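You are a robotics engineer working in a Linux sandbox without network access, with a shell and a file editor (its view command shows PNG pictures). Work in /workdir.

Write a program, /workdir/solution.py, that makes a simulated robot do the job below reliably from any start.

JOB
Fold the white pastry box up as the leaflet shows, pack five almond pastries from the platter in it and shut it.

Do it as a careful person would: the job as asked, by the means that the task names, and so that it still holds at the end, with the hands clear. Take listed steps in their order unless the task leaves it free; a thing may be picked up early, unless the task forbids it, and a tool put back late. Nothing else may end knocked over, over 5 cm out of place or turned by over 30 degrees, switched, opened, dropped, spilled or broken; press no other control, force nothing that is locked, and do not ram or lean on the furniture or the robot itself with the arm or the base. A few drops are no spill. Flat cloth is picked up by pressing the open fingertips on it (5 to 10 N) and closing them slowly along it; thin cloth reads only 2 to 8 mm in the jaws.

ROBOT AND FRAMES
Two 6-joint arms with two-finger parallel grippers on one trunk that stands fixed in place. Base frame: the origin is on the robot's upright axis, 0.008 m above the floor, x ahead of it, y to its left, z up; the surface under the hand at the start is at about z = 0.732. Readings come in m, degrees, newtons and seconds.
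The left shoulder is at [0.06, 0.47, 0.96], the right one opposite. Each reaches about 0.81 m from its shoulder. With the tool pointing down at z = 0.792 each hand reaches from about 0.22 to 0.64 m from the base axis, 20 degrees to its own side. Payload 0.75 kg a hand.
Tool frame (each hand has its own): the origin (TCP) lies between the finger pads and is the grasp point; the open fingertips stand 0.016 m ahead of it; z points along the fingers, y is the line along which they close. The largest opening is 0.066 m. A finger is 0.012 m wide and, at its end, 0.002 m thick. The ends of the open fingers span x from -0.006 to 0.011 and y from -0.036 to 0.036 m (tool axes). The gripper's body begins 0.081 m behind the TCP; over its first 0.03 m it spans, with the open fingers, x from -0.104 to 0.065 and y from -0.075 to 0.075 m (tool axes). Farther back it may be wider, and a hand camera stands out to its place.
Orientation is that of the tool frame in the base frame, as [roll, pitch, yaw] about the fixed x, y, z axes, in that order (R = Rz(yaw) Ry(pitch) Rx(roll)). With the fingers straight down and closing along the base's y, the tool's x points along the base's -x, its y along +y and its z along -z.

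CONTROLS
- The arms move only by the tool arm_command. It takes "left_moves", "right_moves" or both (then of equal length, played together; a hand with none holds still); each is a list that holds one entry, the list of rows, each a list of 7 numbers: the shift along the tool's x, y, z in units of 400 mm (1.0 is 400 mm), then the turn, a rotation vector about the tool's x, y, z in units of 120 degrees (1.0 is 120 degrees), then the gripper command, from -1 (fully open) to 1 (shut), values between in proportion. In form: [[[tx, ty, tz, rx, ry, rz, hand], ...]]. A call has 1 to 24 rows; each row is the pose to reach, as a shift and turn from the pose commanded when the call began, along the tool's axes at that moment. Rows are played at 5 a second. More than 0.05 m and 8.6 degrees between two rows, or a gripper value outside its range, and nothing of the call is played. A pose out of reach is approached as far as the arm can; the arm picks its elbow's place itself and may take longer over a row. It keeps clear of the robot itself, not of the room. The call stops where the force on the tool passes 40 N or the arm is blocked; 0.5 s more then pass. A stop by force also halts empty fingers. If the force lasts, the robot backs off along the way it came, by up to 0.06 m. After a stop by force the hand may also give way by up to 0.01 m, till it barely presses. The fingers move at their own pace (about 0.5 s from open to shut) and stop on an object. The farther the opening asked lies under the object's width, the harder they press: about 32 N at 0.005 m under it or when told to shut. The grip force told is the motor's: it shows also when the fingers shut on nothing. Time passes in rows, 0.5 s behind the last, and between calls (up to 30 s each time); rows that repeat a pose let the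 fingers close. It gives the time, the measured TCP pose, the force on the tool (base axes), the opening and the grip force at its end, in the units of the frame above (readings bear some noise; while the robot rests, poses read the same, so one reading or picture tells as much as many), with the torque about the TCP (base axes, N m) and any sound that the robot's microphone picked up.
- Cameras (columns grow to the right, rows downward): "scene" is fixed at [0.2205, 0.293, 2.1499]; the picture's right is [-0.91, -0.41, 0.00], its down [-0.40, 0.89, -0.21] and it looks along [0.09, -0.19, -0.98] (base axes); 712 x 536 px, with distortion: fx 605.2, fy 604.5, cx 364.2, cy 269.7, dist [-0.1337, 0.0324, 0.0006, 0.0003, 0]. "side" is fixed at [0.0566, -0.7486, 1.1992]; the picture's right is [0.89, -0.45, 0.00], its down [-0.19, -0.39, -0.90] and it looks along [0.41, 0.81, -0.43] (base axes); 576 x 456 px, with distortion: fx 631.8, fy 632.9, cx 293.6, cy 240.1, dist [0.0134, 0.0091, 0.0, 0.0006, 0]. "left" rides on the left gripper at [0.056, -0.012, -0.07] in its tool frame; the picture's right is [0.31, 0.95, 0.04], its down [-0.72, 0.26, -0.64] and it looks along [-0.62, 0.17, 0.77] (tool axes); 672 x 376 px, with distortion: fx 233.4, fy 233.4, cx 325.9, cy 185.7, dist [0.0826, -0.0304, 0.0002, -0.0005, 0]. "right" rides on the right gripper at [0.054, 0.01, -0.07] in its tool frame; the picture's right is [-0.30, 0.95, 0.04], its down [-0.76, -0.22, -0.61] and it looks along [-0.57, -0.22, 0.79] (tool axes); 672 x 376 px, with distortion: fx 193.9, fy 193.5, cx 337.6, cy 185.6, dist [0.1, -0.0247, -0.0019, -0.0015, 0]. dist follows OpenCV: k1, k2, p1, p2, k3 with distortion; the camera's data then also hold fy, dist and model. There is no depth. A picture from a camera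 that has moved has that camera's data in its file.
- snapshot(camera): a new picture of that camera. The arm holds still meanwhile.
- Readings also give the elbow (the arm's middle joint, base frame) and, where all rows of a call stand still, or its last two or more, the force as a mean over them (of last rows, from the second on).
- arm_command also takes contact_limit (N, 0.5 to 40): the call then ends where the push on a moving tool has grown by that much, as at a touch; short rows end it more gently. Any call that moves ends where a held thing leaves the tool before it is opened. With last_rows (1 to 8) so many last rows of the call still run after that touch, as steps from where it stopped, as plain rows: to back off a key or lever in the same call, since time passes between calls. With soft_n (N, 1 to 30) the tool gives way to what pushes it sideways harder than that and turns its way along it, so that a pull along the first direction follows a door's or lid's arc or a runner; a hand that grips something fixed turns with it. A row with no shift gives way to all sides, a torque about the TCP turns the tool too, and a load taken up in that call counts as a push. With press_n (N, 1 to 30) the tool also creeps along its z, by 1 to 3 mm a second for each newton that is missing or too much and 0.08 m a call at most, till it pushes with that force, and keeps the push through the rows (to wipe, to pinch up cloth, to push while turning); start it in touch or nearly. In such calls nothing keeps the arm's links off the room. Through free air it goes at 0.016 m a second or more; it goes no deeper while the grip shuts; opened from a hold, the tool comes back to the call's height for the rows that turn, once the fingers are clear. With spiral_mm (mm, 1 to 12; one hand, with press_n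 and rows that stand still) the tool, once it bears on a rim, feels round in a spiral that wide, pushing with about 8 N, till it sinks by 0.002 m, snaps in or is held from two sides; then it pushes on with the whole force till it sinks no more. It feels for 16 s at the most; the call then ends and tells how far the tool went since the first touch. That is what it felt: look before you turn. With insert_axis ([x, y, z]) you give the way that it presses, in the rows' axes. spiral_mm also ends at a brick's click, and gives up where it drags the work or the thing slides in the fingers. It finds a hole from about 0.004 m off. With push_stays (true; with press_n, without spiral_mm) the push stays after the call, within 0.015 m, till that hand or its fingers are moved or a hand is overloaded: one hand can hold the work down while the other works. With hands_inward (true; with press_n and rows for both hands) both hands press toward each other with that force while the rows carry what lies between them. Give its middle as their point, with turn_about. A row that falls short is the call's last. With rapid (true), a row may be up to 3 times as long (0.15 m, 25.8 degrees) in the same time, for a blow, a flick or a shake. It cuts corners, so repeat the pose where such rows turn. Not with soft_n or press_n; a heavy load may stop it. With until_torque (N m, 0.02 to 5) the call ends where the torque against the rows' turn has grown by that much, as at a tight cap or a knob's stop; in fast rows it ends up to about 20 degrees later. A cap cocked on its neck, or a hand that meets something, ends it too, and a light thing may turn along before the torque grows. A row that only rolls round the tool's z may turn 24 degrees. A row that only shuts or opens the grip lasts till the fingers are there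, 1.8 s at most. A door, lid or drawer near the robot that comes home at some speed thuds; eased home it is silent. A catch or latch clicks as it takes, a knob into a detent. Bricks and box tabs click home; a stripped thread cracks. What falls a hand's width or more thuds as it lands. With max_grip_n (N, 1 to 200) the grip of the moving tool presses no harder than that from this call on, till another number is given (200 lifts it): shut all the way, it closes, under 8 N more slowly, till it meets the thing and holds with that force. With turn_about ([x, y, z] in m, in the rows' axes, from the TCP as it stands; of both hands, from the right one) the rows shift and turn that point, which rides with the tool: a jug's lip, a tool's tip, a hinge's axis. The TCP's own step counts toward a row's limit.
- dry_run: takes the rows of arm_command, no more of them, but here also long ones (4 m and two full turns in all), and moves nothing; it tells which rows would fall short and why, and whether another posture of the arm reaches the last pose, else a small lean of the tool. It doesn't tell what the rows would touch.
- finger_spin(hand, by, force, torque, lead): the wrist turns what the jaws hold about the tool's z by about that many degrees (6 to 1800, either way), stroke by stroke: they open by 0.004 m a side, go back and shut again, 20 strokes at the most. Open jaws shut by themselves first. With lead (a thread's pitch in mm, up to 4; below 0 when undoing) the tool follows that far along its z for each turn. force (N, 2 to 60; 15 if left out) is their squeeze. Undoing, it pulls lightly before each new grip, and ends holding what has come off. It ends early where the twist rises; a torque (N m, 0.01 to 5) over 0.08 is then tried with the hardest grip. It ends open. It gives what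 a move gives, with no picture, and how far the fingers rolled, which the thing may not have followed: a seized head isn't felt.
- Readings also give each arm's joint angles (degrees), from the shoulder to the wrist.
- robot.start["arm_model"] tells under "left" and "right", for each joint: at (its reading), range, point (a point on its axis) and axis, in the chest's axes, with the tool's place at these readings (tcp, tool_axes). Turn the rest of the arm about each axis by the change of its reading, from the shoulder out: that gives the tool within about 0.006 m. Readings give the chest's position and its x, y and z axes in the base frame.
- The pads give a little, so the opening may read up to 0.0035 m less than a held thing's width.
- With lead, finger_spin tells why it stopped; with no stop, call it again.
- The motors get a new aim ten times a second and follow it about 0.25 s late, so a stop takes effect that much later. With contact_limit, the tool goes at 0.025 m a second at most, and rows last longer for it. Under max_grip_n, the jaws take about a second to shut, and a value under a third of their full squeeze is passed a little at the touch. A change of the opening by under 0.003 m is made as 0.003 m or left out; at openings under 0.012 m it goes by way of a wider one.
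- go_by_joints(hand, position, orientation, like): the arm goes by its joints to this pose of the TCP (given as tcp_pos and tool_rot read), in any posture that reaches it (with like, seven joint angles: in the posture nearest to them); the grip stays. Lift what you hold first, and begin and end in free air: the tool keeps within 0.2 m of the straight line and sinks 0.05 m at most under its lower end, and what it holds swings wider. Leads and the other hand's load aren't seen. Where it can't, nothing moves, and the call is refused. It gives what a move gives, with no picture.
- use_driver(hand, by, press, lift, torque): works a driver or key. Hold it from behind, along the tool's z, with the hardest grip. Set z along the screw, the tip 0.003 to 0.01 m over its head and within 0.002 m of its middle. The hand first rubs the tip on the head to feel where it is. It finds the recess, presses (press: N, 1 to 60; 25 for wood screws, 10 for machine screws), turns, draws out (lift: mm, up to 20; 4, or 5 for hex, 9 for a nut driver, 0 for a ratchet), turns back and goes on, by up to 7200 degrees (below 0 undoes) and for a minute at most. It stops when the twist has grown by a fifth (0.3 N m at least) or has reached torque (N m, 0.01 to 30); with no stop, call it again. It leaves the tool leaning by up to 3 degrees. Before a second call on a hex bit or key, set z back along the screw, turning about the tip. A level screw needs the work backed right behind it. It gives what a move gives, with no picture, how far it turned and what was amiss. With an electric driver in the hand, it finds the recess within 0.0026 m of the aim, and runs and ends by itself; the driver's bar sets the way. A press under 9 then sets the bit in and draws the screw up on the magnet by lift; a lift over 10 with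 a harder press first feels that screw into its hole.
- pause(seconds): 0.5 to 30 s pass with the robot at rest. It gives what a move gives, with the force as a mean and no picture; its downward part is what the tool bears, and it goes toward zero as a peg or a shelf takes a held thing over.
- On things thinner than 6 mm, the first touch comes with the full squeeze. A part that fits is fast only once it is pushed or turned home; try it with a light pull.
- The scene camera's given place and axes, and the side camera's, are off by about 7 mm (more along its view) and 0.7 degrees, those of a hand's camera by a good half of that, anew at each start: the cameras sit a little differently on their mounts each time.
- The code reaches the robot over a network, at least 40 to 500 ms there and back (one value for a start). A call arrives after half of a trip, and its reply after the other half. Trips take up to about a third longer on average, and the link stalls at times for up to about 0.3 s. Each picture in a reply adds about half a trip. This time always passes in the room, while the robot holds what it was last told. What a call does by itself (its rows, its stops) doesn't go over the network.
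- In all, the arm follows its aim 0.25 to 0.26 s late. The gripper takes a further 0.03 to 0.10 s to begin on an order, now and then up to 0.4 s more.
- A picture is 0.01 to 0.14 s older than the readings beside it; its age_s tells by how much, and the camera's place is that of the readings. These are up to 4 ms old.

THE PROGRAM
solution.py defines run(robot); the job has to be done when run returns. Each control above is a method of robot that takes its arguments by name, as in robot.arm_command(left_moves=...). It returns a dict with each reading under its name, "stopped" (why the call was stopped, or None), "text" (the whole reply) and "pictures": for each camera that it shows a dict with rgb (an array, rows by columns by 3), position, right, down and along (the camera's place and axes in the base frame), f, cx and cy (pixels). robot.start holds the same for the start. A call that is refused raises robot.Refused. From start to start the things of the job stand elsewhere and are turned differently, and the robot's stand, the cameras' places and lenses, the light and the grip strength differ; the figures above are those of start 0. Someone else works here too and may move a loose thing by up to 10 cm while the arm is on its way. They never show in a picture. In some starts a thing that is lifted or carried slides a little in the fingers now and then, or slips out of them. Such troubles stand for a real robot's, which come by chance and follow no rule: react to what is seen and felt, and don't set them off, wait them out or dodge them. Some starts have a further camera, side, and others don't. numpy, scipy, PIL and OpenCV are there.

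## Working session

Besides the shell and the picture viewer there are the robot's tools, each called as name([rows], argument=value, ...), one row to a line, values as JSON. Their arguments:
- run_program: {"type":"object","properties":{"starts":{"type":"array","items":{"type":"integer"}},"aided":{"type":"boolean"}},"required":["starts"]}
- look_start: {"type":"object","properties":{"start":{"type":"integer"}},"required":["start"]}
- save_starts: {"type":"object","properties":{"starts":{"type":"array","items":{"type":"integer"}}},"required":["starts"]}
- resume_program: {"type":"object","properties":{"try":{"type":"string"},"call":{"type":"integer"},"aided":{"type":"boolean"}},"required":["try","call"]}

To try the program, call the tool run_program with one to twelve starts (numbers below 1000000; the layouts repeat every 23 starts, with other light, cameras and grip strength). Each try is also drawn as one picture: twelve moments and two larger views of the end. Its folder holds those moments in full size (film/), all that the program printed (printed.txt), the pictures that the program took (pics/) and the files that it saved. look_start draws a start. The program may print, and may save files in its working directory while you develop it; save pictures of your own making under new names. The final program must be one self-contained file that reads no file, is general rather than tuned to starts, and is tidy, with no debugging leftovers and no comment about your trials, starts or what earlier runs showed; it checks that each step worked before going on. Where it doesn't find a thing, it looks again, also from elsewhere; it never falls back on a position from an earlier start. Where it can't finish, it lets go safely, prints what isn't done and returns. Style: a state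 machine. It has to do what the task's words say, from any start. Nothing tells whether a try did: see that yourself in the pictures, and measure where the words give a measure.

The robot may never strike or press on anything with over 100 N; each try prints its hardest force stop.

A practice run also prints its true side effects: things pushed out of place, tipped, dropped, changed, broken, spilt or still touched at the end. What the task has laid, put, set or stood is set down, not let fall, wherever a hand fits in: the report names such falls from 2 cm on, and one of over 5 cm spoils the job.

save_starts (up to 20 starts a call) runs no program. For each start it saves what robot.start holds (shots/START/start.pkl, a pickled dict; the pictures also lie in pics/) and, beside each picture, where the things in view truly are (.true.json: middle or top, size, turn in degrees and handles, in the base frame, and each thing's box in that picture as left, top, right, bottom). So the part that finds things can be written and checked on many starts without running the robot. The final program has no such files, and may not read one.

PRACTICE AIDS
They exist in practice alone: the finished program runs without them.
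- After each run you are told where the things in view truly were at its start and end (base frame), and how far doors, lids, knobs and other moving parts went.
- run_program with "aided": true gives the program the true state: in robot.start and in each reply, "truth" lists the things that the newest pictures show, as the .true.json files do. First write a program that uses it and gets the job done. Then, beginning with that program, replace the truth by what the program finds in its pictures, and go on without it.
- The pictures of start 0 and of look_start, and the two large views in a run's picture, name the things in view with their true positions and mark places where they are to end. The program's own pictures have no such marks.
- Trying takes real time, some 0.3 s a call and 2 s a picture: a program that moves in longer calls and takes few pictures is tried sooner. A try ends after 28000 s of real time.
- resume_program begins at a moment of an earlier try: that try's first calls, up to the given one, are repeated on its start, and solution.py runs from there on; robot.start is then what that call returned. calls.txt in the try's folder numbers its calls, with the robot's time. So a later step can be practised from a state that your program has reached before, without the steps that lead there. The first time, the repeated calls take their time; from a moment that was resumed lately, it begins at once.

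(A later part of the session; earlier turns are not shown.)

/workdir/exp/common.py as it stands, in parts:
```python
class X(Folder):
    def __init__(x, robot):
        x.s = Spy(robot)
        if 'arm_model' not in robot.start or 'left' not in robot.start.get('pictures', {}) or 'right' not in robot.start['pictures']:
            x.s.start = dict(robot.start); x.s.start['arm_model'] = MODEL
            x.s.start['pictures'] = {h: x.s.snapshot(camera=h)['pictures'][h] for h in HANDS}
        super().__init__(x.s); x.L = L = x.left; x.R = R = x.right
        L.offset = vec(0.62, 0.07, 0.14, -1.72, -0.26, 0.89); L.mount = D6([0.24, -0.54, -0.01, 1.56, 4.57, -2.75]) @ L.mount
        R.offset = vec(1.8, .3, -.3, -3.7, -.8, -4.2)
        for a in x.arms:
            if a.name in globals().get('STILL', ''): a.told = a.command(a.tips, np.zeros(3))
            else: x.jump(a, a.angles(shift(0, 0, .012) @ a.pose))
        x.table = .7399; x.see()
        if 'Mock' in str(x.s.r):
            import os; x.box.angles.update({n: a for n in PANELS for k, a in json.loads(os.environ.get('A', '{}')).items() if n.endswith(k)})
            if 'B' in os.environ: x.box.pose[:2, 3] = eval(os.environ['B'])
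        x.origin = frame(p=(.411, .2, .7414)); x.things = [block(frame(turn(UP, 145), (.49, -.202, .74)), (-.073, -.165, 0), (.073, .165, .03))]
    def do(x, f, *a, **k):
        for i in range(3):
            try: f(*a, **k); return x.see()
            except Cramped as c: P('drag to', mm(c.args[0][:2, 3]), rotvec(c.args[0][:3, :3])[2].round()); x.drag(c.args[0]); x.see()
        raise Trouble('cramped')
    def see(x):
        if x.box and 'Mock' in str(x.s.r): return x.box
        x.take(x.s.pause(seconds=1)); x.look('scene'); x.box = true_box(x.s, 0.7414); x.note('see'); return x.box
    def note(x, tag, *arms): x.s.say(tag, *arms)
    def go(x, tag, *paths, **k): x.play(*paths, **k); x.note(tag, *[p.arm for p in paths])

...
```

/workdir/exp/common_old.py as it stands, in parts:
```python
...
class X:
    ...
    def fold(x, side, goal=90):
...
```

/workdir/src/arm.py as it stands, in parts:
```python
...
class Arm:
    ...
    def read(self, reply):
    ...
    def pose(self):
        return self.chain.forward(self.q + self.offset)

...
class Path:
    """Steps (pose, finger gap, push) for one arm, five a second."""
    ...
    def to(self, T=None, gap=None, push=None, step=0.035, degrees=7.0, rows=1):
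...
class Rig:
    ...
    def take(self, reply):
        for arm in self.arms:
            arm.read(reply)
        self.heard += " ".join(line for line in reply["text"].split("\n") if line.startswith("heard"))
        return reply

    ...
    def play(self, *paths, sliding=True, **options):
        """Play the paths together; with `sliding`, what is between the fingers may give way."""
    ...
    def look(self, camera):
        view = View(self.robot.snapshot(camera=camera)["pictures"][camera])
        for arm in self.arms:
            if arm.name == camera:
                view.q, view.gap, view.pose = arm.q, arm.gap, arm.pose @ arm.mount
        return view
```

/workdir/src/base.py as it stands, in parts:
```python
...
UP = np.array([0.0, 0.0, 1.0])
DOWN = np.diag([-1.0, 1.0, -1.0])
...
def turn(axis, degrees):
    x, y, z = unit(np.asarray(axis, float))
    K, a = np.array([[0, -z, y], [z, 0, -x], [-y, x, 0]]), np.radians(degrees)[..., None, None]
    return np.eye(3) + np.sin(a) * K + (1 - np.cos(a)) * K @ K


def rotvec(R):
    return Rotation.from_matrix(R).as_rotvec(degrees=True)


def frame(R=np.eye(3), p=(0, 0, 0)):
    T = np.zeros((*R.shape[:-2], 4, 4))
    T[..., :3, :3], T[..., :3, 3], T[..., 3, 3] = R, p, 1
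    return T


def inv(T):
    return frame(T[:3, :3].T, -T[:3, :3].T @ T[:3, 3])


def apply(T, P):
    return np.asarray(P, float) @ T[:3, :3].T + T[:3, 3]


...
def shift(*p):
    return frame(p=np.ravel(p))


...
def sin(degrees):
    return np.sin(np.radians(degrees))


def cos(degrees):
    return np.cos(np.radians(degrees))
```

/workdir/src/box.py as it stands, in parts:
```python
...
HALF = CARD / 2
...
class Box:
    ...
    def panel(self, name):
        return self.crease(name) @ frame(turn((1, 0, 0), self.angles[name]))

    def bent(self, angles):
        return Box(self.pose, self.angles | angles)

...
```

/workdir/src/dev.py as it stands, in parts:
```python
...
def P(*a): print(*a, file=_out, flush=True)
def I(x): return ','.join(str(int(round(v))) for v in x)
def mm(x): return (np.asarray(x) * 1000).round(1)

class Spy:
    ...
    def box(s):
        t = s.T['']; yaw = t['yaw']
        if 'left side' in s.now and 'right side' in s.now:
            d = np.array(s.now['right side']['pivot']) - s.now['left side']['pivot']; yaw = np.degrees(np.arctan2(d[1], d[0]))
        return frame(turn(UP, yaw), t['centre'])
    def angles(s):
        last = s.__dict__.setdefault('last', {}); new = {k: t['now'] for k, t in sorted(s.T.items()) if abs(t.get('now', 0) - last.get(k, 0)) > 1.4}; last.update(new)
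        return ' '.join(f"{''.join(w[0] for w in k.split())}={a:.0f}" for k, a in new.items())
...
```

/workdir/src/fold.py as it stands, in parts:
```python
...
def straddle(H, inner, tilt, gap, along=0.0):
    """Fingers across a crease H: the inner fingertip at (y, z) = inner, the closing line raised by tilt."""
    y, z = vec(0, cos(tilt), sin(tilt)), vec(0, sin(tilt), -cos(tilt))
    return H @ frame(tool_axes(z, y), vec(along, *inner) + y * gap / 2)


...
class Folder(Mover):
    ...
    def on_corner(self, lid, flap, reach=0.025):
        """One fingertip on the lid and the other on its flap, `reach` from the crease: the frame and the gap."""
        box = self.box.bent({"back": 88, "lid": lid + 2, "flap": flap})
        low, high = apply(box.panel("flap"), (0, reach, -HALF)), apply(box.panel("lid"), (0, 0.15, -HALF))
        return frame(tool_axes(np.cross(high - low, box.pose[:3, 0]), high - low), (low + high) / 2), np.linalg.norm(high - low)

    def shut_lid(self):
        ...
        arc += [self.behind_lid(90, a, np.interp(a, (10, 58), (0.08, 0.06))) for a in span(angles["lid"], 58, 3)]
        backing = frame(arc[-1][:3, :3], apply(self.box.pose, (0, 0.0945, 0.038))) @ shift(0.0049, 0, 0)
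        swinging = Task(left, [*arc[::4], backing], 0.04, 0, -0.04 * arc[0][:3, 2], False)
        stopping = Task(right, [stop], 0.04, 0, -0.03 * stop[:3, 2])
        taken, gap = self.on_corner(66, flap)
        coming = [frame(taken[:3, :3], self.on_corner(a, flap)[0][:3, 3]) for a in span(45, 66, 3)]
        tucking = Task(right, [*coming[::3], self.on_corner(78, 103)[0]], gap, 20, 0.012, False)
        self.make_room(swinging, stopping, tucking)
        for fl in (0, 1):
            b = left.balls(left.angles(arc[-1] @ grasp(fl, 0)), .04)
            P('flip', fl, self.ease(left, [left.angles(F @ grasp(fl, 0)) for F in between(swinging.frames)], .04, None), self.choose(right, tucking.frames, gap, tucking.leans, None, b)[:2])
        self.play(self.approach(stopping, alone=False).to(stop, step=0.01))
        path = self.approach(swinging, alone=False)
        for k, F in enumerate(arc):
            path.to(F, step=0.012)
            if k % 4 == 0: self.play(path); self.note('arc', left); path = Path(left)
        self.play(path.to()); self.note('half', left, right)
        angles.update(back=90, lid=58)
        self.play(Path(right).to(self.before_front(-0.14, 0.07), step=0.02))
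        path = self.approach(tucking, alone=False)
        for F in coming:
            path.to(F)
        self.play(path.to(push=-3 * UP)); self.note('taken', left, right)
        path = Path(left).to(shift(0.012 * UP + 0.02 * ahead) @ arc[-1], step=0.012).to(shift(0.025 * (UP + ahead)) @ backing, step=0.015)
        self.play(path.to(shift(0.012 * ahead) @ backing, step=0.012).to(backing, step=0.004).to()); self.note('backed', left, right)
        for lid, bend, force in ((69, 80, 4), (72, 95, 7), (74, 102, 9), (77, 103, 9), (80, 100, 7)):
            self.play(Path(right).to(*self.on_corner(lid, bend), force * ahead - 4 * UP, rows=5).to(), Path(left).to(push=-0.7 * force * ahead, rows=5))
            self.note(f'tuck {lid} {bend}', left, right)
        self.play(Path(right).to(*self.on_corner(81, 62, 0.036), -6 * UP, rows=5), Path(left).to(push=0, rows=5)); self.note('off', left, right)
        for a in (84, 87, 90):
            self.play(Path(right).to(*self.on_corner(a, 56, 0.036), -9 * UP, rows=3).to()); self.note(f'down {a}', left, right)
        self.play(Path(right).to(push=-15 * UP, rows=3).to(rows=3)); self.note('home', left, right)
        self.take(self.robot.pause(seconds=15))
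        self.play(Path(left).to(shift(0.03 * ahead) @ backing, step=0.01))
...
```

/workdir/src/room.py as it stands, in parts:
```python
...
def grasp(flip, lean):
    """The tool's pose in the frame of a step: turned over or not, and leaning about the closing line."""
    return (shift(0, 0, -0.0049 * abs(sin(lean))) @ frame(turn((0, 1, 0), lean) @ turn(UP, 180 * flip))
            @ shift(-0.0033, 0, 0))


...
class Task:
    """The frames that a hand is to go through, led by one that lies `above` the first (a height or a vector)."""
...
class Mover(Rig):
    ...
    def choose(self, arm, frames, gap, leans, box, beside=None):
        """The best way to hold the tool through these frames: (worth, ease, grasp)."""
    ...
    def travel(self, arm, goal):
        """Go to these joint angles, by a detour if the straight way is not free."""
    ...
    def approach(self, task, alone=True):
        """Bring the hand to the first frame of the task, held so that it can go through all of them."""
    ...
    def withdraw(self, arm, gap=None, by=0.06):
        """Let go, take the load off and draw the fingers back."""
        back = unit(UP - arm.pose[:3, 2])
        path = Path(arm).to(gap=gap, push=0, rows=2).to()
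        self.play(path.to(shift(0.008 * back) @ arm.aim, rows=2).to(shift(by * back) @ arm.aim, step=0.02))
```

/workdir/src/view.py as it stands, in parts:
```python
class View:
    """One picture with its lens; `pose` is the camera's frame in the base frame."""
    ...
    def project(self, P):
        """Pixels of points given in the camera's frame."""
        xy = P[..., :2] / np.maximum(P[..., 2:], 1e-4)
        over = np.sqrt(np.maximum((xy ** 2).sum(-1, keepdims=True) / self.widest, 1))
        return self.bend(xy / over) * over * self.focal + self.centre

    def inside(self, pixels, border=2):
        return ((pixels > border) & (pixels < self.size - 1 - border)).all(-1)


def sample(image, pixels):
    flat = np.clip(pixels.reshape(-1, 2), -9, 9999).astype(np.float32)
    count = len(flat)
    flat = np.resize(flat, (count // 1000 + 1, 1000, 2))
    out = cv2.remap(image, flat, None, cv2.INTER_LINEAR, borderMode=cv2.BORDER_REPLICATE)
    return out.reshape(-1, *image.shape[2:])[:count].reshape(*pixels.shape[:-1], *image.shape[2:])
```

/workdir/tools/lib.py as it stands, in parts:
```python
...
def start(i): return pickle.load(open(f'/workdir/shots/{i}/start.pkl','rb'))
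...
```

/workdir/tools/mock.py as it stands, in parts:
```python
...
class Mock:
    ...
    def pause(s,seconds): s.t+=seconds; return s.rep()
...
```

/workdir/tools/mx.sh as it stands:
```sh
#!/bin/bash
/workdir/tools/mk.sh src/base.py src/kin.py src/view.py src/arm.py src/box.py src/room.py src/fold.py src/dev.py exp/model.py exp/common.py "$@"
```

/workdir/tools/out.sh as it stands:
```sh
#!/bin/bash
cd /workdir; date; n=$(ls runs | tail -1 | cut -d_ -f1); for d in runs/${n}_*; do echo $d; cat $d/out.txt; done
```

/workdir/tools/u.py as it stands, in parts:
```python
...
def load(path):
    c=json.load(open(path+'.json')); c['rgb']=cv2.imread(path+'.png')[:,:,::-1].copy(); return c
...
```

```bash
cd /workdir
cat tools/lib.py; python3 - <<'E'
import json
d=json.load(open('/workdir/shots/0/pics/000_scene.true.json'))
d=d if isinstance(d,list) else d['things']
for t in d:
    if 'box' not in t['name'] or t['name'].endswith(('box','inside')): print(t)
import glob,numpy as np
for i in range(12):
    T={}
    for f in sorted(glob.glob(f'/workdir/shots/{i}/pics/*.true.json')):
        d=json.load(open(f)); d=d if isinstance(d,list) else d['things']
        for t in d: T[(t['name'],tuple(t.get('centre',t.get('top',[0]))))]=t
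    b=[t for t in T.values() if t['name']=='white pastry box'][0]; p=[t for t in T.values() if t['name']=='platter'][0]
    print(i,'box',b['centre'][:2],b['yaw'],'pl',p['centre'][:2],p['yaw'],p['size'][:2], [(round(np.hypot(t['centre'][0]-.06,t['centre'][1]+.47),2), int((t['yaw']-np.degrees(np.arctan2(t['centre'][1]+.47,t['centre'][0]-.06))+90)%180-90)) for t in T.values() if t['name']=='almond pastry'], {t['name'] for t in T.values() if 'box' not in t['name']}-{'platter','almond pastry'})
E
```

```text
import pickle,sys,os
for f in ['base','kin','view','arm','box','room']: exec(open(f'/workdir/src/{f}.py').read())
np.set_printoptions(precision=4, suppress=True, linewidth=160)
def start(i): return pickle.load(open(f'/workdir/shots/{i}/start.pkl','rb'))
def chains(s): return {h:Chain(s['arm_model'][h],frame(np.array(s['chest axes']).T,s['chest position'])) for h in HANDS}
def readT(o,h): return frame(Rotation.from_euler('xyz', o[h + '_tool_rot'], degrees=True).as_matrix(), o[h + '_tcp_pos']) @ shift(0, 0, TIP)
def readq(o,h): return np.array(o[h+'_joint angles'])[Chain.USED]
{'name': 'white pastry box', 'centre': [0.383, 0.141, 0.733], 'size': [0.223, 0.183, 0.003], 'yaw': 4.0, 'tilt': 0, 'foot_top_z': [0.732, 0.735], 'box': [269, 260, 381, 364]}
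{'name': 'almond pastry', 'centre': [0.38, -0.292, 0.748], 'size': [0.092, 0.032, 0.025], 'yaw': 89.0, 'tilt': 0, 'foot_top_z': [0.735, 0.761], 'box': [388, 136, 412, 172]}
{'name': 'white pastry box inside', 'top': [0.383, 0.143, 0.735], 'size': [0.196, 0.146], 'yaw': 4.0}
{'name': 'almond pastry', 'centre': [0.617, -0.201, 0.748], 'size': [0.092, 0.032, 0.025], 'yaw': -63.0, 'tilt': 0, 'foot_top_z': [0.735, 0.761], 'box': [292, 131, 306, 168]}
{'name': 'almond pastry', 'centre': [0.546, -0.241, 0.748], 'size': [0.092, 0.032, 0.025], 'yaw': -82.0, 'tilt': 0, 'foot_top_z': [0.735, 0.761], 'box': [321, 128, 342, 165]}
{'name': 'almond pastry', 'centre': [0.492, -0.282, 0.748], 'size': [0.092, 0.032, 0.025], 'yaw': -80.0, 'tilt': 0, 'foot_top_z': [0.735, 0.761], 'box': [348, 123, 368, 159]}
{'name': 'almond pastry', 'centre': [0.43, -0.302, 0.748], 'size': [0.092, 0.032, 0.025], 'yaw': -100.0, 'tilt': 0, 'foot_top_z': [0.735, 0.761], 'box': [369, 126, 398, 160]}
{'name': 'platter', 'centre': [0.496, -0.267, 0.736], 'size': [0.153, 0.34, 0.009], 'yaw': 110.0, 'tilt': 0, 'foot_top_z': [0.732, 0.741], 'box': [283, 114, 423, 180]}
0 box [0.383, 0.141] 4.0 pl [0.496, -0.267] 110.0 [0.153, 0.34] [(np.float64(0.37), 59), (np.float64(0.62), -88), (np.float64(0.54), 72), (np.float64(0.47), 76), (np.float64(0.41), 55)] set()Traceback (most recent call last):
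  File "<stdin>", line 12, in <module>
IndexError: list index out of range
```

View /workdir/runs/058_start2/film.png

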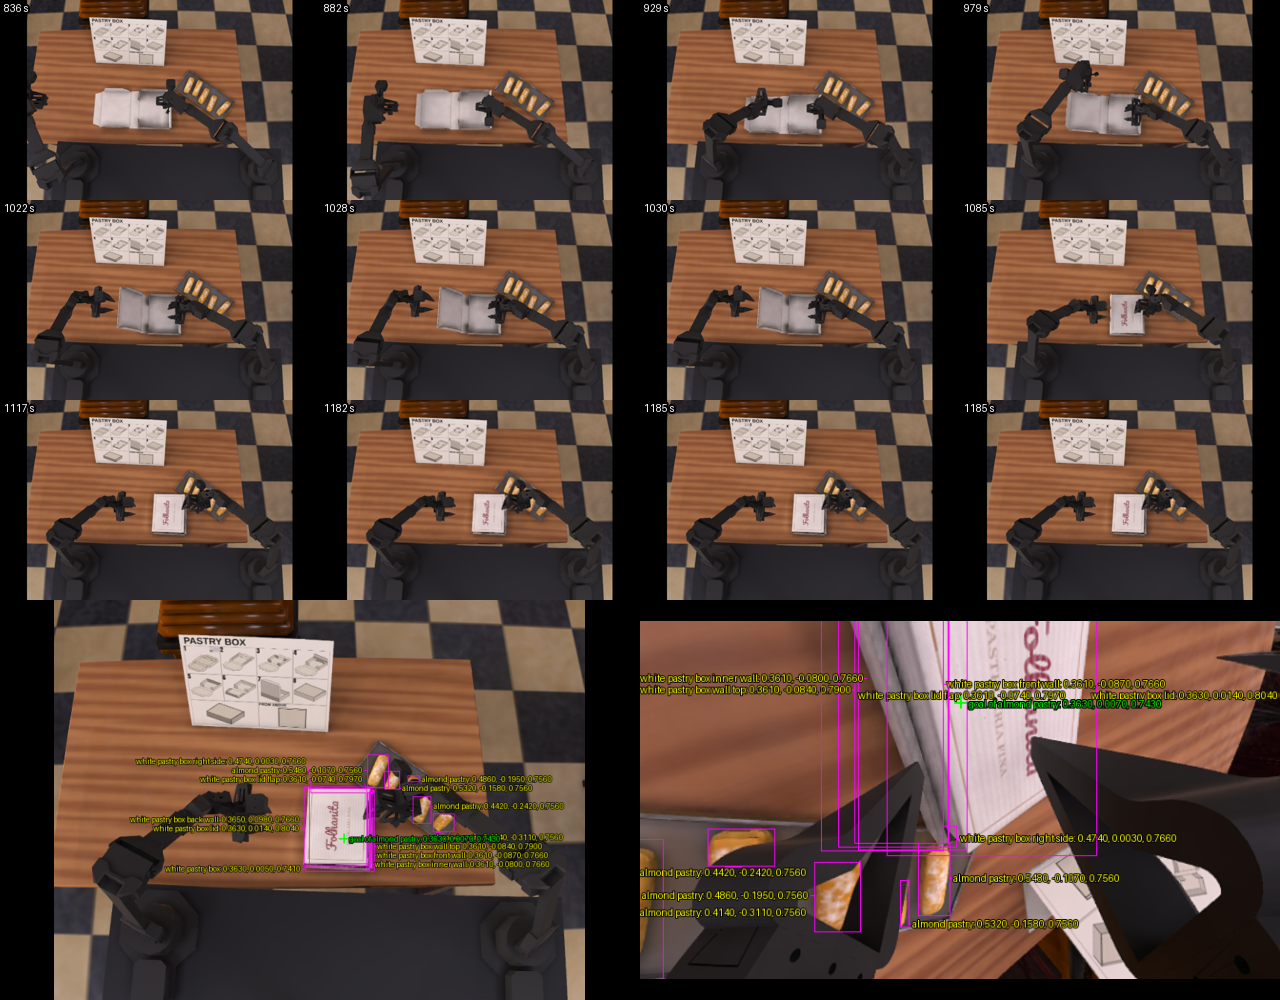

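```bash
cd /workdir && cat >> tools/lib.py <<'E'
import json,glob
def truth(i):
    T={}
    for f in sorted(glob.glob(f'/workdir/shots/{i}/pics/*.true.json')):
        d=json.load(open(f)); d=d if isinstance(d,list) else d['things']
        for t in d: T[(t['name'],tuple(t.get('centre',t.get('top',[0]))))]=t
    return list(T.values())
BOXES=pickle.load(open('/workdir/tools/boxes.pkl','rb'))
E
python3 - <<'E'
exec(open('/workdir/tools/lib.py').read())
print(type(BOXES), BOXES[0])
for i in range(12):
    T=truth(i); B=BOXES[i]; B=B if isinstance(B,np.ndarray) else B[0]
    p=[t for t in T if t['name']=='platter']; p=p[0] if p else dict(centre=[0,0],yaw=0,size=[0,0])
    ps=[t for t in T if t['name']=='almond pastry']
    print(i,'box',B[:2,3].round(3),rotvec(B[:3,:3])[2].round(),'pl',p['centre'][:2],p['yaw'],p['size'][:2],ps[0]['size'], sorted((float(round(np.hypot(t['centre'][0]-.06,t['centre'][1]+.47),2)), int((t['yaw']-np.degrees(np.arctan2(t['centre'][1]+.47,t['centre'][0]-.06))+90)%180-90),t['tilt']) for t in ps), {t['name'] for t in T if 'box' not in t['name']}-{'platter','almond pastry'})
E
```

```text
<class 'list'> [[ 0.9979 -0.065   0.0001  0.383 ]
 [ 0.065   0.9979 -0.0004  0.1413]
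 [-0.0001  0.0004  1.      0.7331]
 [ 0.      0.      0.      1.    ]]
0 box [0.383 0.141] 4.0 pl [0.496, -0.267] 110.0 [0.153, 0.34] [0.092, 0.032, 0.025] [(0.37, 59, 0), (0.41, 55, 0), (0.47, 76, 0), (0.54, 72, 0), (0.62, -88, 0)] set()
1 box [0.389 0.234] 9.0 pl [0, 0] 0 [0, 0] [0.1, 0.035, 0.025] [(0.43, -46, 0), (0.48, -61, 0), (0.54, -74, 0), (0.6, -76, 0), (0.66, -68, 0)] set()
2 box [0.411 0.2  ] -1.0 pl [0.49, -0.202] 145.0 [0.152, 0.335] [0.1, 0.035, 0.023] [(0.39, -67, 0), (0.44, -54, 0), (0.51, -60, 0), (0.57, -56, 0), (0.61, -59, 0)] set()
3 box [0.468 0.231] 21.0 pl [0.467, -0.145] 84.0 [0.14, 0.316] [0.102, 0.036, 0.025] [(0.45, 37, 0), (0.49, 40, 0), (0.53, 35, 0), (0.56, 49, 0), (0.61, 44, 0)] set()
4 box [0.452 0.27 ] 10.0 pl [0, 0] 0 [0, 0] [0.106, 0.037, 0.023] [(0.53, 15, 0), (0.53, 19, 0), (0.59, 40, 0), (0.63, 36, 0), (0.66, 54, 0)] set()
5 box [0.445 0.221] -2.0 pl [0.445, -0.207] 4.0 [0.141, 0.324] [0.096, 0.033, 0.025] [(0.41, -7, 0), (0.45, -14, 0), (0.47, -23, 0), (0.49, -44, 0), (0.54, -53, 0)] set()
6 box [0.418 0.187] 16.0 pl [0, 0] 0 [0, 0] [0.102, 0.035, 0.022] [(0.48, 18, 0), (0.51, 22, 0), (0.51, 38, 0), (0.55, 37, 0), (0.6, 30, 0)] set()
7 box [0.444 0.232] 12.0 pl [0, 0] 0 [0, 0] [0.095, 0.033, 0.024] [(0.51, 25, 0), (0.54, 26, 0), (0.61, 53, 0), (0.64, 43, 0), (0.69, 32, 0)] set()
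8 box [0.39  0.177] 17.0 pl [0.459, -0.155] 86.0 [0.14, 0.325] [0.095, 0.033, 0.022] [(0.43, 38, 0), (0.47, 49, 0), (0.5, 53, 0), (0.56, 62, 0), (0.6, 41, 0)] set()
9 box [0.339 0.092] 8.0 pl [0, 0] 0 [0, 0] [0.096, 0.033, 0.025] [(0.29, -67, 0), (0.36, -85, 0), (0.45, -67, 0), (0.51, -85, 0), (0.57, -87, 0)] set()
10 box [0.438 0.107] 5.0 pl [0.477, -0.264] -106.0 [0.142, 0.321] [0.096, 0.033, 0.025] [(0.38, 44, 0), (0.43, 41, 0), (0.45, 40, 0), (0.53, 51, 0), (0.57, 56, 0)] set()
11 box [0.401 0.174] 5.0 pl [0.516, -0.138] -52.0 [0.147, 0.343] [0.097, 0.034, 0.023] [(0.44, 79, 0), (0.51, 86, 0), (0.57, -80, 0), (0.63, -80, 0), (0.7, -89, 0)] set()
```

```bash
cd /workdir && python3 - <<'E'
s=open('src/fold.py').read()
a=s.index("        for lid, bend, force in ((69, 80, 4)")
s=s[:a]+'''        for lid, bend, force in ((68, 80, 4), (70, 95, 7), (73, 102, 9), (76, 102, 9)):
            self.play(Path(right).to(*self.on_corner(lid, bend), force * ahead - 3 * UP, rows=5).to(), Path(left).to(push=-0.7 * force * ahead, rows=5))
            self.note(f'tuck {lid} {bend}', left, right)

        def on_lid(lid):
            point = apply(inv(self.box.pose) @ self.box.bent({"lid": lid}).panel("lid"), (0, 0.155, -HALF))
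            return straddle(self.box.pose, point[1:], 14, -0.05)

        self.play(Path(right).to(on_lid(79), 0.05, -3 * UP, rows=6), Path(left).to(push=0, rows=5)); self.note('off', left, right)
        for a in (83, 87, 90):
            self.play(Path(right).to(on_lid(a), push=-8 * UP, rows=3).to()); self.note(f'down {a}', left, right)
        self.take(self.robot.pause(seconds=10))
        self.play(Path(left).to(shift(0.03 * ahead) @ backing, step=0.01))
        self.withdraw(left, by=0.08); self.note('left off')
        self.withdraw(right, by=0.09)
        angles.update(back=90, lid=90)
'''
a=s.index("        for fl in (0, 1):"); b=s.index("        self.play(self.approach(stopping")
s=s[:a]+s[b:]
open('src/fold.py','w').write(s)
open('src/pack.py','w').write('''

class Pastry:
    """A pastry: its frame (x along it, z up, in its middle) and its length, width and height."""

    def __init__(self, pose, size):
        self.pose, self.size = pose, np.asarray(size, float)

    def hold(self, tilt):
        """Fingers across the pastry, their tips close over what it lies on."""
        depth = (self.size[2] / 2 - 0.003 - self.size[1] / 2 * abs(sin(tilt))) / cos(tilt)
        return self.pose @ frame(turn((1, 0, 0), tilt) @ DOWN) @ shift(0, 0, depth)


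class Packer(Folder):
    """Moves the pastries into the box."""

    def slots(self, size):
        """Places in the box, in the order of packing: one along the back wall and four side by side before it."""
        outer, height = 0.083 - size[1] / 2, HALF + size[2] / 2
        return [Pastry(self.box.pose @ frame(turn(UP, yaw), (u, v, height)), size)
                for u, v, yaw in [(0, 0.058, 0)] + [(u, -0.02, 90) for u in np.linspace(outer, -outer, 4)]]

    def transfer(self, pastry, goal, level, tilts):
        """The best task that takes a pastry to its goal at this level, and how good it is."""
        options = []
        for tilt in tilts:
            for half_turn in (0, 180):
                pick, place = pastry.hold(tilt), Pastry(goal.pose @ frame(turn(UP, half_turn)), goal.size).hold(tilt)
                over = [shift((level - F[2, 3]) * UP) @ F for F in (pick, place)]
                task = Task(self.right, [pick, *over, place], pastry.size[1] + 0.016, 40, 0.05)
                worth = self.choose(self.right, task.frames, task.gap, task.leans, self.box)[0]
                options.append((worth - abs(tilt) / 60, task))
        return max(options, key=lambda option: option[0])

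    def move_pastry(self, task):
        arm, (above, pick, high, over, place) = task.arm, task.frames
        self.play(self.approach(task, alone=False).to(shift(0.008 * UP) @ pick, step=0.012).to(pick, rows=3).to()); self.note('at', arm)
        self.play(Path(arm).to(gap=0).to(rows=6), max_grip_n=4); self.note('grip', arm)
        self.play(Path(arm).to(high, step=0.015)); self.note('high', arm)
        self.play(Path(arm).to(over, step=0.03).to()); self.note('over', arm)
        self.look('right')
        self.play(Path(arm).to(shift(0.008 * UP) @ place, step=0.012).to(place, rows=3).to()); self.note('down', arm)
        self.play(Path(arm).to(gap=arm.gap + 0.007).to(rows=3), max_grip_n=200); self.note('open', arm)
        self.play(Path(arm).to(shift(0.02 * UP) @ place, step=0.007).to(over, step=0.02))
''')
s=open('exp/common.py').read().replace('X(Folder)','X(Packer)')
s=s.replace("    def note(","""    def pastries(x):
        x.look('scene'); T=[t for t in x.s.all if t['name']=='almond pastry']
        P('   pastries',*[f"{I(mm(apply(inv(x.box.pose),t['centre'])))}/{t['yaw']:.0f}/{t['tilt']}" for t in T])
        return [Pastry(frame(turn(UP,t['yaw']),t['centre']),t['size']) for t in T]
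    def note(""")
open('exp/common.py','w').write(s)
E
sed -i 's#src/fold.py#src/fold.py src/pack.py#' tools/mx.sh
cat > exp/e12.py <<'E'
def main(x):
    R=x.R; L=x.L
    for k,a in (('left lid wing',94),('right lid wing',92),('lid flap',52),('back wall',42),('lid',8)): x.s.T.setdefault(k,dict(now=a))
    x.travel(L,L.angles(frame(DOWN,(.3,.6,1.05))))
    x.travel(R,R.angles(frame(DOWN,(.3,-.55,1.0))))
    x.see(); things=x.things
    ps=sorted(x.pastries(),key=lambda p:-np.linalg.norm(p.pose[:3,3]-R.chain.shoulder))
    for i,(p,tilts) in enumerate(zip(ps,((26,-26),(14,-14),(0,),(0,),(0,)))):
        x.things=[]
        t=time.time(); w,task=x.transfer(p,x.slots(p.size)[i],x.box.pose[2,3]+.068,tilts); P('worth',w,time.time()-t)
        x.move_pastry(task); P('lean',rotvec(R.grasp[:3,:3]).round()); x.look('right')
        x.travel(R,R.angles(frame(DOWN,(.4,-.2,.92)))); x.look('right')
        x.travel(R,R.angles(frame(DOWN,(.3,-.55,1.0)))); x.see(); x.pastries()
    x.things=things
    P('packed',x.s.n)
    x.do(x.shut_lid)
    x.look('left'); x.note('l'); x.look('right'); x.note('r')
    x.take(x.s.pause(seconds=10)); x.look('right'); P({k:t['now'] for k,t in x.s.now.items() if 'lid' in k or 'back w' in k})
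    x.see()
E
tools/mx.sh exp/e12.py && A='{"side":89,"ear":80,"front":90,"rim":90,"inner":90,"wing":93,"flap":52,"back":42,"lid":8}' B=.361,.037 python3 tools/mock.py; grep -E "worth|lean" /tmp/mock/out.txt; tail -3 /tmp/mock/out.txt; python3 - <<'E'
exec(open('/workdir/tools/lib.py').read())
print([[t['size'] for t in truth(i) if t['name']=='white pastry box'][0][:2] for i in range(12)])
E
```

```text
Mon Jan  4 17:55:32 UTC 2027
mock ok 85 calls 208 s
worth 0.5514667870184795 0.029241085052490234
lean [0. 0. 0.]
worth 0.6847728199149565 0.051566123962402344
lean [-16.  -0. 179.]
worth 0.9151954415967365 0.022012948989868164
lean [ 0. 10.  0.]
worth 0.9816976425579974 0.010537385940551758
lean [0. 0. 0.]
worth 0.9786340307617003 0.0110626220703125
lean [  0.   0. 180.]
107 l  
108 r  
{'back wall': -0.0}
[[0.223, 0.183], [0.223, 0.183], [0.223, 0.183], [0.223, 0.183], [0.223, 0.183], [0.223, 0.183], [0.223, 0.183], [0.223, 0.183], [0.223, 0.183], [0.223, 0.183], [0.223, 0.183], [0.223, 0.183]]
```

resume_program(try="057_start2", call=393, aided=true)

```text
start 2: the program ran to its end; ended at 1280 s after 130 calls; force stops 0; side effects: none; picture: runs/059_start2/film.png
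truly, at the start (base frame, m): white pastry box middle [0.411, 0.2, 0.741], turned 0.0 degrees; almond pastry middle [0.442, -0.242, 0.756], turned -24.0 degrees; white pastry box inside top [0.411, 0.201, 0.743], turned 0.0 degrees; almond pastry middle [0.414, -0.311, 0.756], turned 137.0 degrees; almond pastry middle [0.486, -0.195, 0.756], turned -28.0 degrees; almond pastry middle [0.548, -0.107, 0.756], turned -23.0 degrees; almond pastry middle [0.532, -0.158, 0.756], turned 157.0 degrees; white pastry box left front ear middle [0.274, 0.083, 0.741], turned to -0.0 degrees (shut 90.0, open 0.0); white pastry box front wall middle [0.41, 0.083, 0.741], turned to -0.0 degrees (shut 90.0, open 0.0); white pastry box wall top middle [0.41, 0.055, 0.741], turned to -0.0 degrees (shut 90.0, open 0.0); white pastry box left side middle [0.275, 0.201, 0.741], turned to 0.0 degrees (shut 90.0, open 0.0); white pastry box inner wall middle [0.41, 0.028, 0.741], turned to -0.0 degrees (shut 90.0, open 0.0); platter middle [0.49, -0.202, 0.745], turned 145.0 degrees; white pastry box left back ear middle [0.276, 0.316, 0.741], turned to 0.0 degrees (shut 90.0, open 0.0); white pastry box back wall middle [0.412, 0.316, 0.741], turned to -0.0 degrees (shut 90.0, open 0.0); white pastry box right front ear middle [0.546, 0.081, 0.741], turned to -0.0 degrees (shut 90.0, open 0.0)
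truly, at the end (base frame, m): almond pastry middle [0.357, 0.088, 0.754], turned 1.0 degrees; white pastry box inside top [0.361, 0.035, 0.743], turned 1.0 degrees; almond pastry middle [0.413, -0.312, 0.756], turned 137.0 degrees; white pastry box wall top middle [0.362, -0.055, 0.791], turned to 86.2 degrees (shut 90.0, open 0.0); white pastry box inner wall middle [0.362, -0.052, 0.767], turned to 93.0 degrees (shut 90.0, open 0.0); white pastry box front wall middle [0.362, -0.059, 0.766], turned to 89.4 degrees (shut 90.0, open 0.0); white pastry box back wall middle [0.36, 0.126, 0.766], turned to 87.6 degrees (shut 90.0, open 0.0); white pastry box lid flap middle [0.362, -0.047, 0.764], turned to 85.1 degrees (shut 90.0, open 0.0); white pastry box lid middle [0.361, 0.04, 0.787], turned to 94.6 degrees (shut 90.0, open 0.0); white pastry box left front ear middle [0.28, -0.057, 0.766], turned to 89.6 degrees (shut 90.0, open 0.0); white pastry box left back ear middle [0.276, 0.12, 0.766], turned to 89.4 degrees (shut 90.0, open 0.0); white pastry box right lid wing middle [0.468, 0.039, 0.768], turned to 91.7 degrees (shut 90.0, open 0.0); white pastry box right side middle [0.473, 0.035, 0.766], turned to 89.6 degrees (shut 90.0, open 0.0); white pastry box left lid wing middle [0.255, 0.036, 0.768], turned to 93.2 degrees (shut 90.0, open 0.0); white pastry box left side middle [0.25, 0.031, 0.766], turned to 89.7 degrees (shut 90.0, open 0.0); platter middle [0.49, -0.202, 0.745], turned 145.0 degrees
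truly, parts that move: white pastry box left front ear turns from 90 (shut) to 0 (open) degrees: -0 at the start, -0 to 89.6 on the way, 89.6 at the end; white pastry box front wall turns from 90 (shut) to 0 (open) degrees: -0 at the start, -0 to 89.4 on the way, 89.4 at the end; white pastry box wall top turns from 90 (shut) to 0 (open) degrees: -0 at the start, -0 to 86.2 on the way, 86.2 at the end; white pastry box left side turns from 90 (shut) to 0 (open) degrees: 0 at the start, 0 to 89.7 on the way, 89.7 at the end; white pastry box inner wall turns from 90 (shut) to 0 (open) degrees: -0 at the start, -0 to 93 on the way, 93 at the end; white pastry box left back ear turns from 90 (shut) to 0 (open) degrees: 0 at the start, 0 to 90.1 on the way, 89.4 at the end; white pastry box back wall turns from 90 (shut) to 0 (open) degrees: -0 at the start, -0 to 90.5 on the way, 87.6 at the end; white pastry box right front ear turns from 90 (shut) to 0 (open) degrees: -0 at the start, -0 to -0 on the way, -0 at the end
```

```bash
cd /workdir && tools/out.sh
```

```text
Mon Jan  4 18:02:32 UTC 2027
runs/059_start2
  6 see B361,37,741 0/0 bw=42 fw=89 iw=93 lfe=90 ls=90 l=8 lf=52 rs=89 wt=86
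 10 see  lbe=90 llw=93 rbe=86 rlw=92
   pastries 79,-279,15/-24/0 51,-348,15/137/0 124,-232,15/-28/0 186,-145,15/-23/0 170,-196,15/157/0
worth 0.5515152256823892 0.031189441680908203
 13 at r189,-144,19 e2,0,5 F-4,-1,7 g51/0  
 14 grip r188,-145,14 e1,0,0 F-5,-2,4 g30/3  
 15 high r189,-146,66 e2,-3,-3 F-1,-1,-7 g30/3  
 16 over r0,57,66 e0,-1,-3 F-11,-17,1 g30/3  
 18 down r-3,58,13 e-2,0,0 F-9,-13,7 g30/3 B362,37,741 0/0 
 19 open r-3,59,12 e-2,1,-1 F-9,-11,5 g36/0  
lean [0. 0. 0.]
 26 see B361,37,741 0/0 
   pastries -3,55,13/0/0 50,-348,15/137/0 123,-232,15/-28/0 170,-196,15/157/0 79,-279,15/-24/0
worth 0.684731941621977 0.04766416549682617
 29 at r169,-195,10 e0,1,-1 F0,-1,6 g50/0  
 30 grip r169,-195,8 e-1,1,-3 F2,0,4 g31/2  
 31 high r170,-197,65 e0,-1,-3 F0,0,-7 g31/3  
 32 over r66,-21,66 e-1,-1,-2 F-11,-15,0 g31/3  
 34 down r65,-21,7 e-2,0,-2 F2,3,4 g31/3  
 35 open r67,-20,8 e0,0,-1 F0,-1,5 g38/0  
lean [-16.  -0. 179.]
 42 see  
   pastries -4,55,13/0/0 67,-23,13/91/0 124,-232,15/-28/0 79,-279,15/-24/0 51,-348,15/137/0
worth 0.9152153262150978 0.022650480270385742
 45 at r123,-232,5 e-1,1,-2 F2,1,4 g51/0  
 46 grip r123,-231,3 e-1,2,-3 F5,1,4 g30/3  
 47 high r123,-233,66 e0,0,-2 F-1,0,-6 g30/2  
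 48 over r21,-22,66 e0,-2,-2 F-11,-15,1 g30/3  
 50 down r20,-21,3 e-2,-1,-2 F-6,-9,6 g30/2  
 51 open r19,-21,3 e-2,-1,-2 F-5,-6,5 g37/0  
lean [ 0. 10.  0.]
 58 see  
   pastries -3,55,13/0/0 67,-22,13/91/0 20,-25,13/-89/0 79,-279,15/-24/0 51,-348,15/137/0
worth 0.9817246946936271 0.011180400848388672
 61 at r78,-279,6 e-1,1,-1 F3,1,4 g51/0  
 62 grip r76,-280,4 e-3,-1,-3 F1,0,4 g29/3  
 63 high r77,-279,67 e-1,1,-2 F-1,0,-7 g29/3  
 64 over r-23,-21,66 e-1,-1,-2 F-10,-17,0 g29/3  
 66 down r-23,-20,4 e-2,0,-1 F-2,-3,5 g29/3  
 67 open r-23,-20,3 e-1,0,-2 F-2,-5,5 g36/0  
lean [0. 0. 0.]
 74 see  
   pastries -3,55,13/0/0 67,-22,13/91/0 22,-26,13/-90/0 -22,-21,13/90/0 51,-348,15/137/0
worth 0.9786131619765671 0.011492729187011719
 77 at r51,-348,9 e0,1,2 F2,1,13 g52/1  
 78 grip r51,-349,9 e-1,0,2 F-2,-2,14 g49/3  
 79 high r51,-349,68 e-1,0,0 F-1,0,-8 g31/0  
 80 over r-67,-20,68 e-1,0,0 F-7,-14,1 g0/17  
 82 down r-68,-21,3 e-2,-1,-2 F2,4,6 g0/18  
 83 open r-68,-20,3 e-2,0,-2 F2,3,3 g6/0 B362,37,741 0/0 
lean [  0.   0. 180.]
 90 see  
   pastries -4,55,13/0/0 67,-23,13/91/0 22,-26,13/-90/0 -22,-21,13/90/0 48,-350,15/137/0
packed 91
 95 arc l-3,252,121 e-1,2,0 F2,0,5 g40/0  
 96 arc l-1,211,151 e0,1,-1 F0,1,-6 g40/0  
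 97 arc l0,159,155 e2,2,0 F-7,5,2 g40/0  bw=62 l=10
 98 arc l0,114,143 e1,2,1 F-7,6,2 g40/0  bw=76 l=12
 99 arc l1,83,125 e1,2,0 F-7,7,2 g40/0  bw=88
100 arc l2,73,116 e1,2,0 F-7,8,3 g40/0 B362,34,741 1/0 bw=90 l=19
101 arc l3,61,107 e2,1,2 F-7,7,6 g40/0  l=31 rbe=90
102 arc l2,50,98 e2,1,2 F-7,7,5 g40/0  l=42
103 arc l2,41,88 e2,0,2 F-6,6,6 g40/0  l=54
104 half l2,41,87 e2,0,2 F-5,7,4 g40/0 r-1,-96,36 e0,0,-1 F-6,-6,5 g40/0  
109 taken l2,40,87 e2,0,1 F-5,5,4 g40/0 r-1,-64,106 e0,-1,-5 F11,13,-1 g45/0 B362,35,741 1/0 l=68
110 backed l2,101,35 e1,1,0 F-5,5,4 g40/0 r-1,-64,106 e0,-1,-5 F12,14,0 g45/0  
111 tuck 68 80 l1,100,34 e0,0,-1 F-6,7,4 g40/0 r-1,-61,96 e-1,0,-5 F11,9,-1 g40/1  bw=86 l=76 lf=72
112 tuck 70 95 l2,100,34 e1,0,-1 F-7,9,4 g40/0 r-1,-59,91 e-1,1,-3 F10,5,-2 g35/2  lf=92
113 tuck 73 102 l3,100,34 e2,0,-1 F-8,9,3 g40/0 r-1,-59,84 e-1,1,-1 F1,-2,4 g33/2  l=79 lf=102
114 tuck 76 102 l4,100,34 e2,0,-1 F-6,8,2 g40/0 r-1,-60,78 e-1,2,1 F4,-2,6 g33/1 B361,35,741 1/0 l=81 lf=106
115 off l4,101,35 e2,-2,0 F-3,1,2 g40/0 r-1,-80,73 e-2,0,-2 F-8,-8,3 g51/1 B361,33,741 1/0 l=83 lf=91
116 down 83 l4,101,35 e2,-2,0 F-3,1,3 g40/0 r-3,-85,57 e-3,-3,-6 F1,2,5 g51/1  bw=87 l=89 lf=90
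117 down 87 l4,101,35 e2,-2,0 F-2,0,3 g40/0 r-3,-86,46 e-3,-3,-7 F2,2,5 g50/0  l=92 lf=87
118 down 90 l4,101,35 e2,-2,0 F-2,2,3 g40/0 r-3,-86,40 e-3,-3,-5 F3,3,10 g50/0  l=95 lf=85
121 left off  
124 see  
125 l  
126 r  
{'back wall': 87.6, 'lid flap': 85.1, 'lid': 94.6, 'right lid wing': 91.7, 'left lid wing': 93.2}
130 see  
```

```bash
cd /workdir
python3 - <<'E'
exec(open('/workdir/tools/lib.py').read())
from PIL import Image
ims=[]
for i in range(12):
    v=View(start(i)['pictures']['scene'])
    X,Y=np.meshgrid(np.arange(.95,.1,-.0025),np.arange(.75,-.55,-.0025),indexing='ij')
    Pw=np.stack([X,Y,0*X+.74],-1); px=v.project(apply(inv(v.pose),Pw))
    im=sample(v.rgb,px)*v.inside(px)[...,None]; ims.append(im); print(i,v.size,v.focal,v.pose[:3,3],'side' in start(i)['pictures'])
Image.fromarray(np.vstack([np.hstack(ims[k:k+3]) for k in range(0,12,3)]).astype(np.uint8)).save('/tmp/a.png')
E
cat tools/fit0.py tools/cal.py
```

```text
0 [712. 536.] [605.2 604.5] [0.2205 0.293  2.1499] True
1 [712. 536.] [549.6 547.9] [0.3991 0.0561 2.0515] True
2 [712. 536.] [664.6 664.3] [0.0533 0.0796 2.157 ] True
3 [712. 536.] [658.  659.2] [0.0193 0.1693 2.1368] True
4 [712. 536.] [677.9 678. ] [ 0.0715 -0.0841  1.9741] True
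5 [712. 536.] [557.  557.2] [0.1773 0.3893 1.833 ] True
6 [712. 536.] [585.2 584.4] [ 0.2608 -0.0265  1.7912] True
7 [712. 536.] [547.2 547.7] [-0.0811 -0.0826  2.303 ] True
8 [712. 536.] [523.9 525.1] [0.0846 0.0226 1.7588] True
9 [712. 536.] [537.6 539.1] [0.1189 0.1865 1.8293] True
10 [712. 536.] [546.6 544.2] [ 0.1506 -0.114   1.7461] True
11 [712. 536.] [598.3 597.4] [0.0705 0.0863 1.7179] True
exec(open('/workdir/tools/lib.py').read())
half=np.array([(0,-195.1),(45,-195.1),(45,-198.2),(78,-198.2),(78,-195.1),(106.4,-195.1),(108.9,-148),(113.5,-148.6),(149,-148.6),(159.2,-130),(159.2,-88.2),(161.1,-88.2),(161.1,88.2),(159.2,88.2),(159.2,126),(149,144.4),(113.5,144.4),(108,146.4),(118,149.5),(128,158),(138.2,171.9),(148.5,191.2),(148.5,291.7),(108.3,307.2),(108.3,314),(102.1,316),(91,355.3),(0,355.3)])/1000
def pts():
    P=[];N=[];I=[];S=[]
    for i,(a,b) in enumerate(zip(half[:-1],half[1:])):
        L=np.linalg.norm(b-a)
        if L<0.008: continue
        t=(b-a)/L; n=vec(t[1],-t[0])
        for s in np.linspace(0.003,L-0.003,max(2,int(L/0.004))):
            for m in (1,-1):
                p=a+t*s; P.append([m*p[0],p[1],0.0015]); N.append([m*n[0],n[1],0]); I.append(i); S.append(s/L)
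    return map(np.array,(P,N,I,S))
P,N,I,S=pts()
def fit(v,X,radii=(30,20,12,8,5,3,3)):
    blue=cv2.GaussianBlur(v.rgb[...,2],(0,0),0.7); dark=cv2.dilate((cv2.erode((v.rgb.max(-1)<75).astype(np.uint8),np.ones((5,5)))),np.ones((13,13))).astype(np.float32)
    for r in radii:
        uv=v.project(apply(X,P)); tt=v.project(apply(X,P+1e-4*np.cross(UP,N)))-uv; nn=v.project(apply(X,P+1e-4*N))-uv
        n=np.stack([tt[:,1],-tt[:,0]],1); n/=np.linalg.norm(n,axis=1,keepdims=True)+1e-12; n*=np.sign((n*nn).sum(1))[:,None]
        s=np.arange(-r-1,r+1.01,0.25); G=uv[:,None]+n[:,None]*s[None,:,None]
        b=sample(blue,G); g=(b[:,:-8]-b[:,8:])*(sample(dark,G[:,4:-4])<0.1)*v.inside(G[:,4:-4]); s=s[4:-4]
        k=g.argmax(1); gm=g.max(1); ok=gm>20
        w=np.clip(g-0.6*gm[:,None],0,None)*(np.abs(s[None]-s[k][:,None])<2); off=(w*s).sum(1)/(w.sum(1)+1e-9)
        tgt=uv+n*off[:,None]
        D=lambda x:frame(Rotation.from_rotvec(x[:3]).as_matrix(),x[3:])
        f=lambda x:np.r_[((v.project(apply(D(x)@X,P[ok]))-tgt[ok])*n[ok]).sum(1),x[:3]*30,x[3:]*200]
        o=optimize.least_squares(f,np.zeros(6),loss='cauchy',f_scale=max(0.7,r/6),x_scale=0.01)
        X=D(o.x)@X
    res=o.fun[:-6]; mm=-res/((n*nn).sum(1)[ok]*10)
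    return X,ok,res,mm
if __name__=='__main__':
    Bs=pickle.load(open('tools/boxes.pkl','rb'))
    L=pickle.load(open('runs/003_start2/log.pkl','rb'))
    items=[(l['pic'],Bs[2],l['o']) for l in L if l.get('cam')=='left'][:14]+[(start(i)['pictures']['left'],Bs[i],start(i)) for i in range(12)]
    acc=[]
    for pic,B,o in items:
        v=View(pic); X,ok,res,mm=fit(v,inv(v.pose)@B)
        T=readT(o,'left'); Tt=B@inv(X)@inv(v.pose)@T; E=inv(T)@Tt
        print(readq(o,'left'),ok.sum(),np.median(abs(res)).round(2),'world',((Tt[:3,3]-T[:3,3])*1000).round(1),rotvec(Tt[:3,:3]@T[:3,:3].T).round(1),'tool',(E[:3,3]*1000).round(1),rotvec(E[:3,:3]).round(1))
        if np.median(abs(res))<0.7: acc.append(np.c_[I[ok],S[ok],mm])
    acc=np.vstack(acc)
    for i in np.unique(I):
        a=acc[acc[:,0]==i]; print(half[i]*1000,half[i+1]*1000,[np.median(a[(a[:,1]>=lo)&(a[:,1]<=lo+.4),2]).round(1).item() for lo in(0,.3,.6)])
exec(open('/workdir/tools/lib.py').read())
allv=pickle.load(open('/tmp/allv.pkl','rb')); Bs=pickle.load(open('tools/boxes.pkl','rb'))
D=lambda x:frame(Rotation.from_rotvec(x[:3],degrees=True).as_matrix(),x[3:]/1000)
def grav(c,q):
    Ls=c.links(q); ax=[T[:3,:3]@a for T,a in zip(Ls,c.axes)]; pt=[apply(T,p) for T,p in zip(Ls,c.points)]
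    tip=Ls[-1]@c.home
    ms=[(1,0.8,(pt[1]+2*pt[2])/3),(2,0.73,(pt[2]+pt[4])/2),(4,0.8,apply(tip,[0,0,-0.12]))]
    return np.array([sum(np.cross(p-pt[j],-9.81*m*UP)@ax[j] for k,m,p in ms if k>=j) for j in range(6)])
if __name__=='__main__':
  for (st,h),V in allv.items():
    c=chains(start(st))[h]; V=[x for x in V if x['tag']=='view']
    for x in V: x['g']=grav(c,x['q'])
    dq=np.diff([x['q']-x['lag'] for x in V],axis=0); lag=np.array([x['lag'] for x in V])[1:]; g=np.array([x['g'] for x in V])[1:]
    print(st,h,' | '.join(f"{np.median(lag[dq[:,j]>0,j]):.2f} {np.median(lag[dq[:,j]<0,j]):.2f}" for j in range(6)))
    if h=='right': continue
    V=[x for x in V if x['res']<0.2 and x['n']>100]
    for name,use in (('off',[]),('off+grav',['g']),('off+lag',['l']),('off+grav+lag',['g','l']),('off+g+sign',['g','s'])):
        def f(p,raw=False):
            r=[];e=[]
            for x in V:
                q=x['q']+p[:6]+p[18:24]*x['g']*('g' in use)+p[24:30]*(np.tanh(x['lag']/0.15)*('l' in use)+np.tanh(x['g']/0.05)*('s' in use))
                T=c.forward(q)@inv(c.forward(x['q']))@x['T']
                X=inv(T@D(p[6:12])@x['cam'])@Bs[st]@D(p[12:18])
                a=apply(X,x['pts'][::8]);b=apply(x['X'],x['pts'][::8])
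                r.append(((a/np.linalg.norm(a,axis=1)[:,None]-b/np.linalg.norm(b,axis=1)[:,None])*200/np.sqrt(len(a))).ravel())
                E=x['cam']@X@inv(x['X'])@inv(x['cam']); e.append(np.r_[E[:3,3]*1000,rotvec(E[:3,:3])])
            if raw: return np.array(e)
            return np.r_[np.concatenate(r),0.3*p/np.r_[[3]*6,[.3]*3,[4]*3,.05,.05,.2,.5,.5,.5,[1]*12]]
        o=optimize.least_squares(f,np.zeros(30)); p=o.x
        print('  ',name,len(V),f(p,True).std(0).round(2),'off',p[:6].round(1),'cam',p[6:12].round(1),'box',p[12:18].round(1),'g',p[19:23].round(2),'l',p[24:30].round(2))
```

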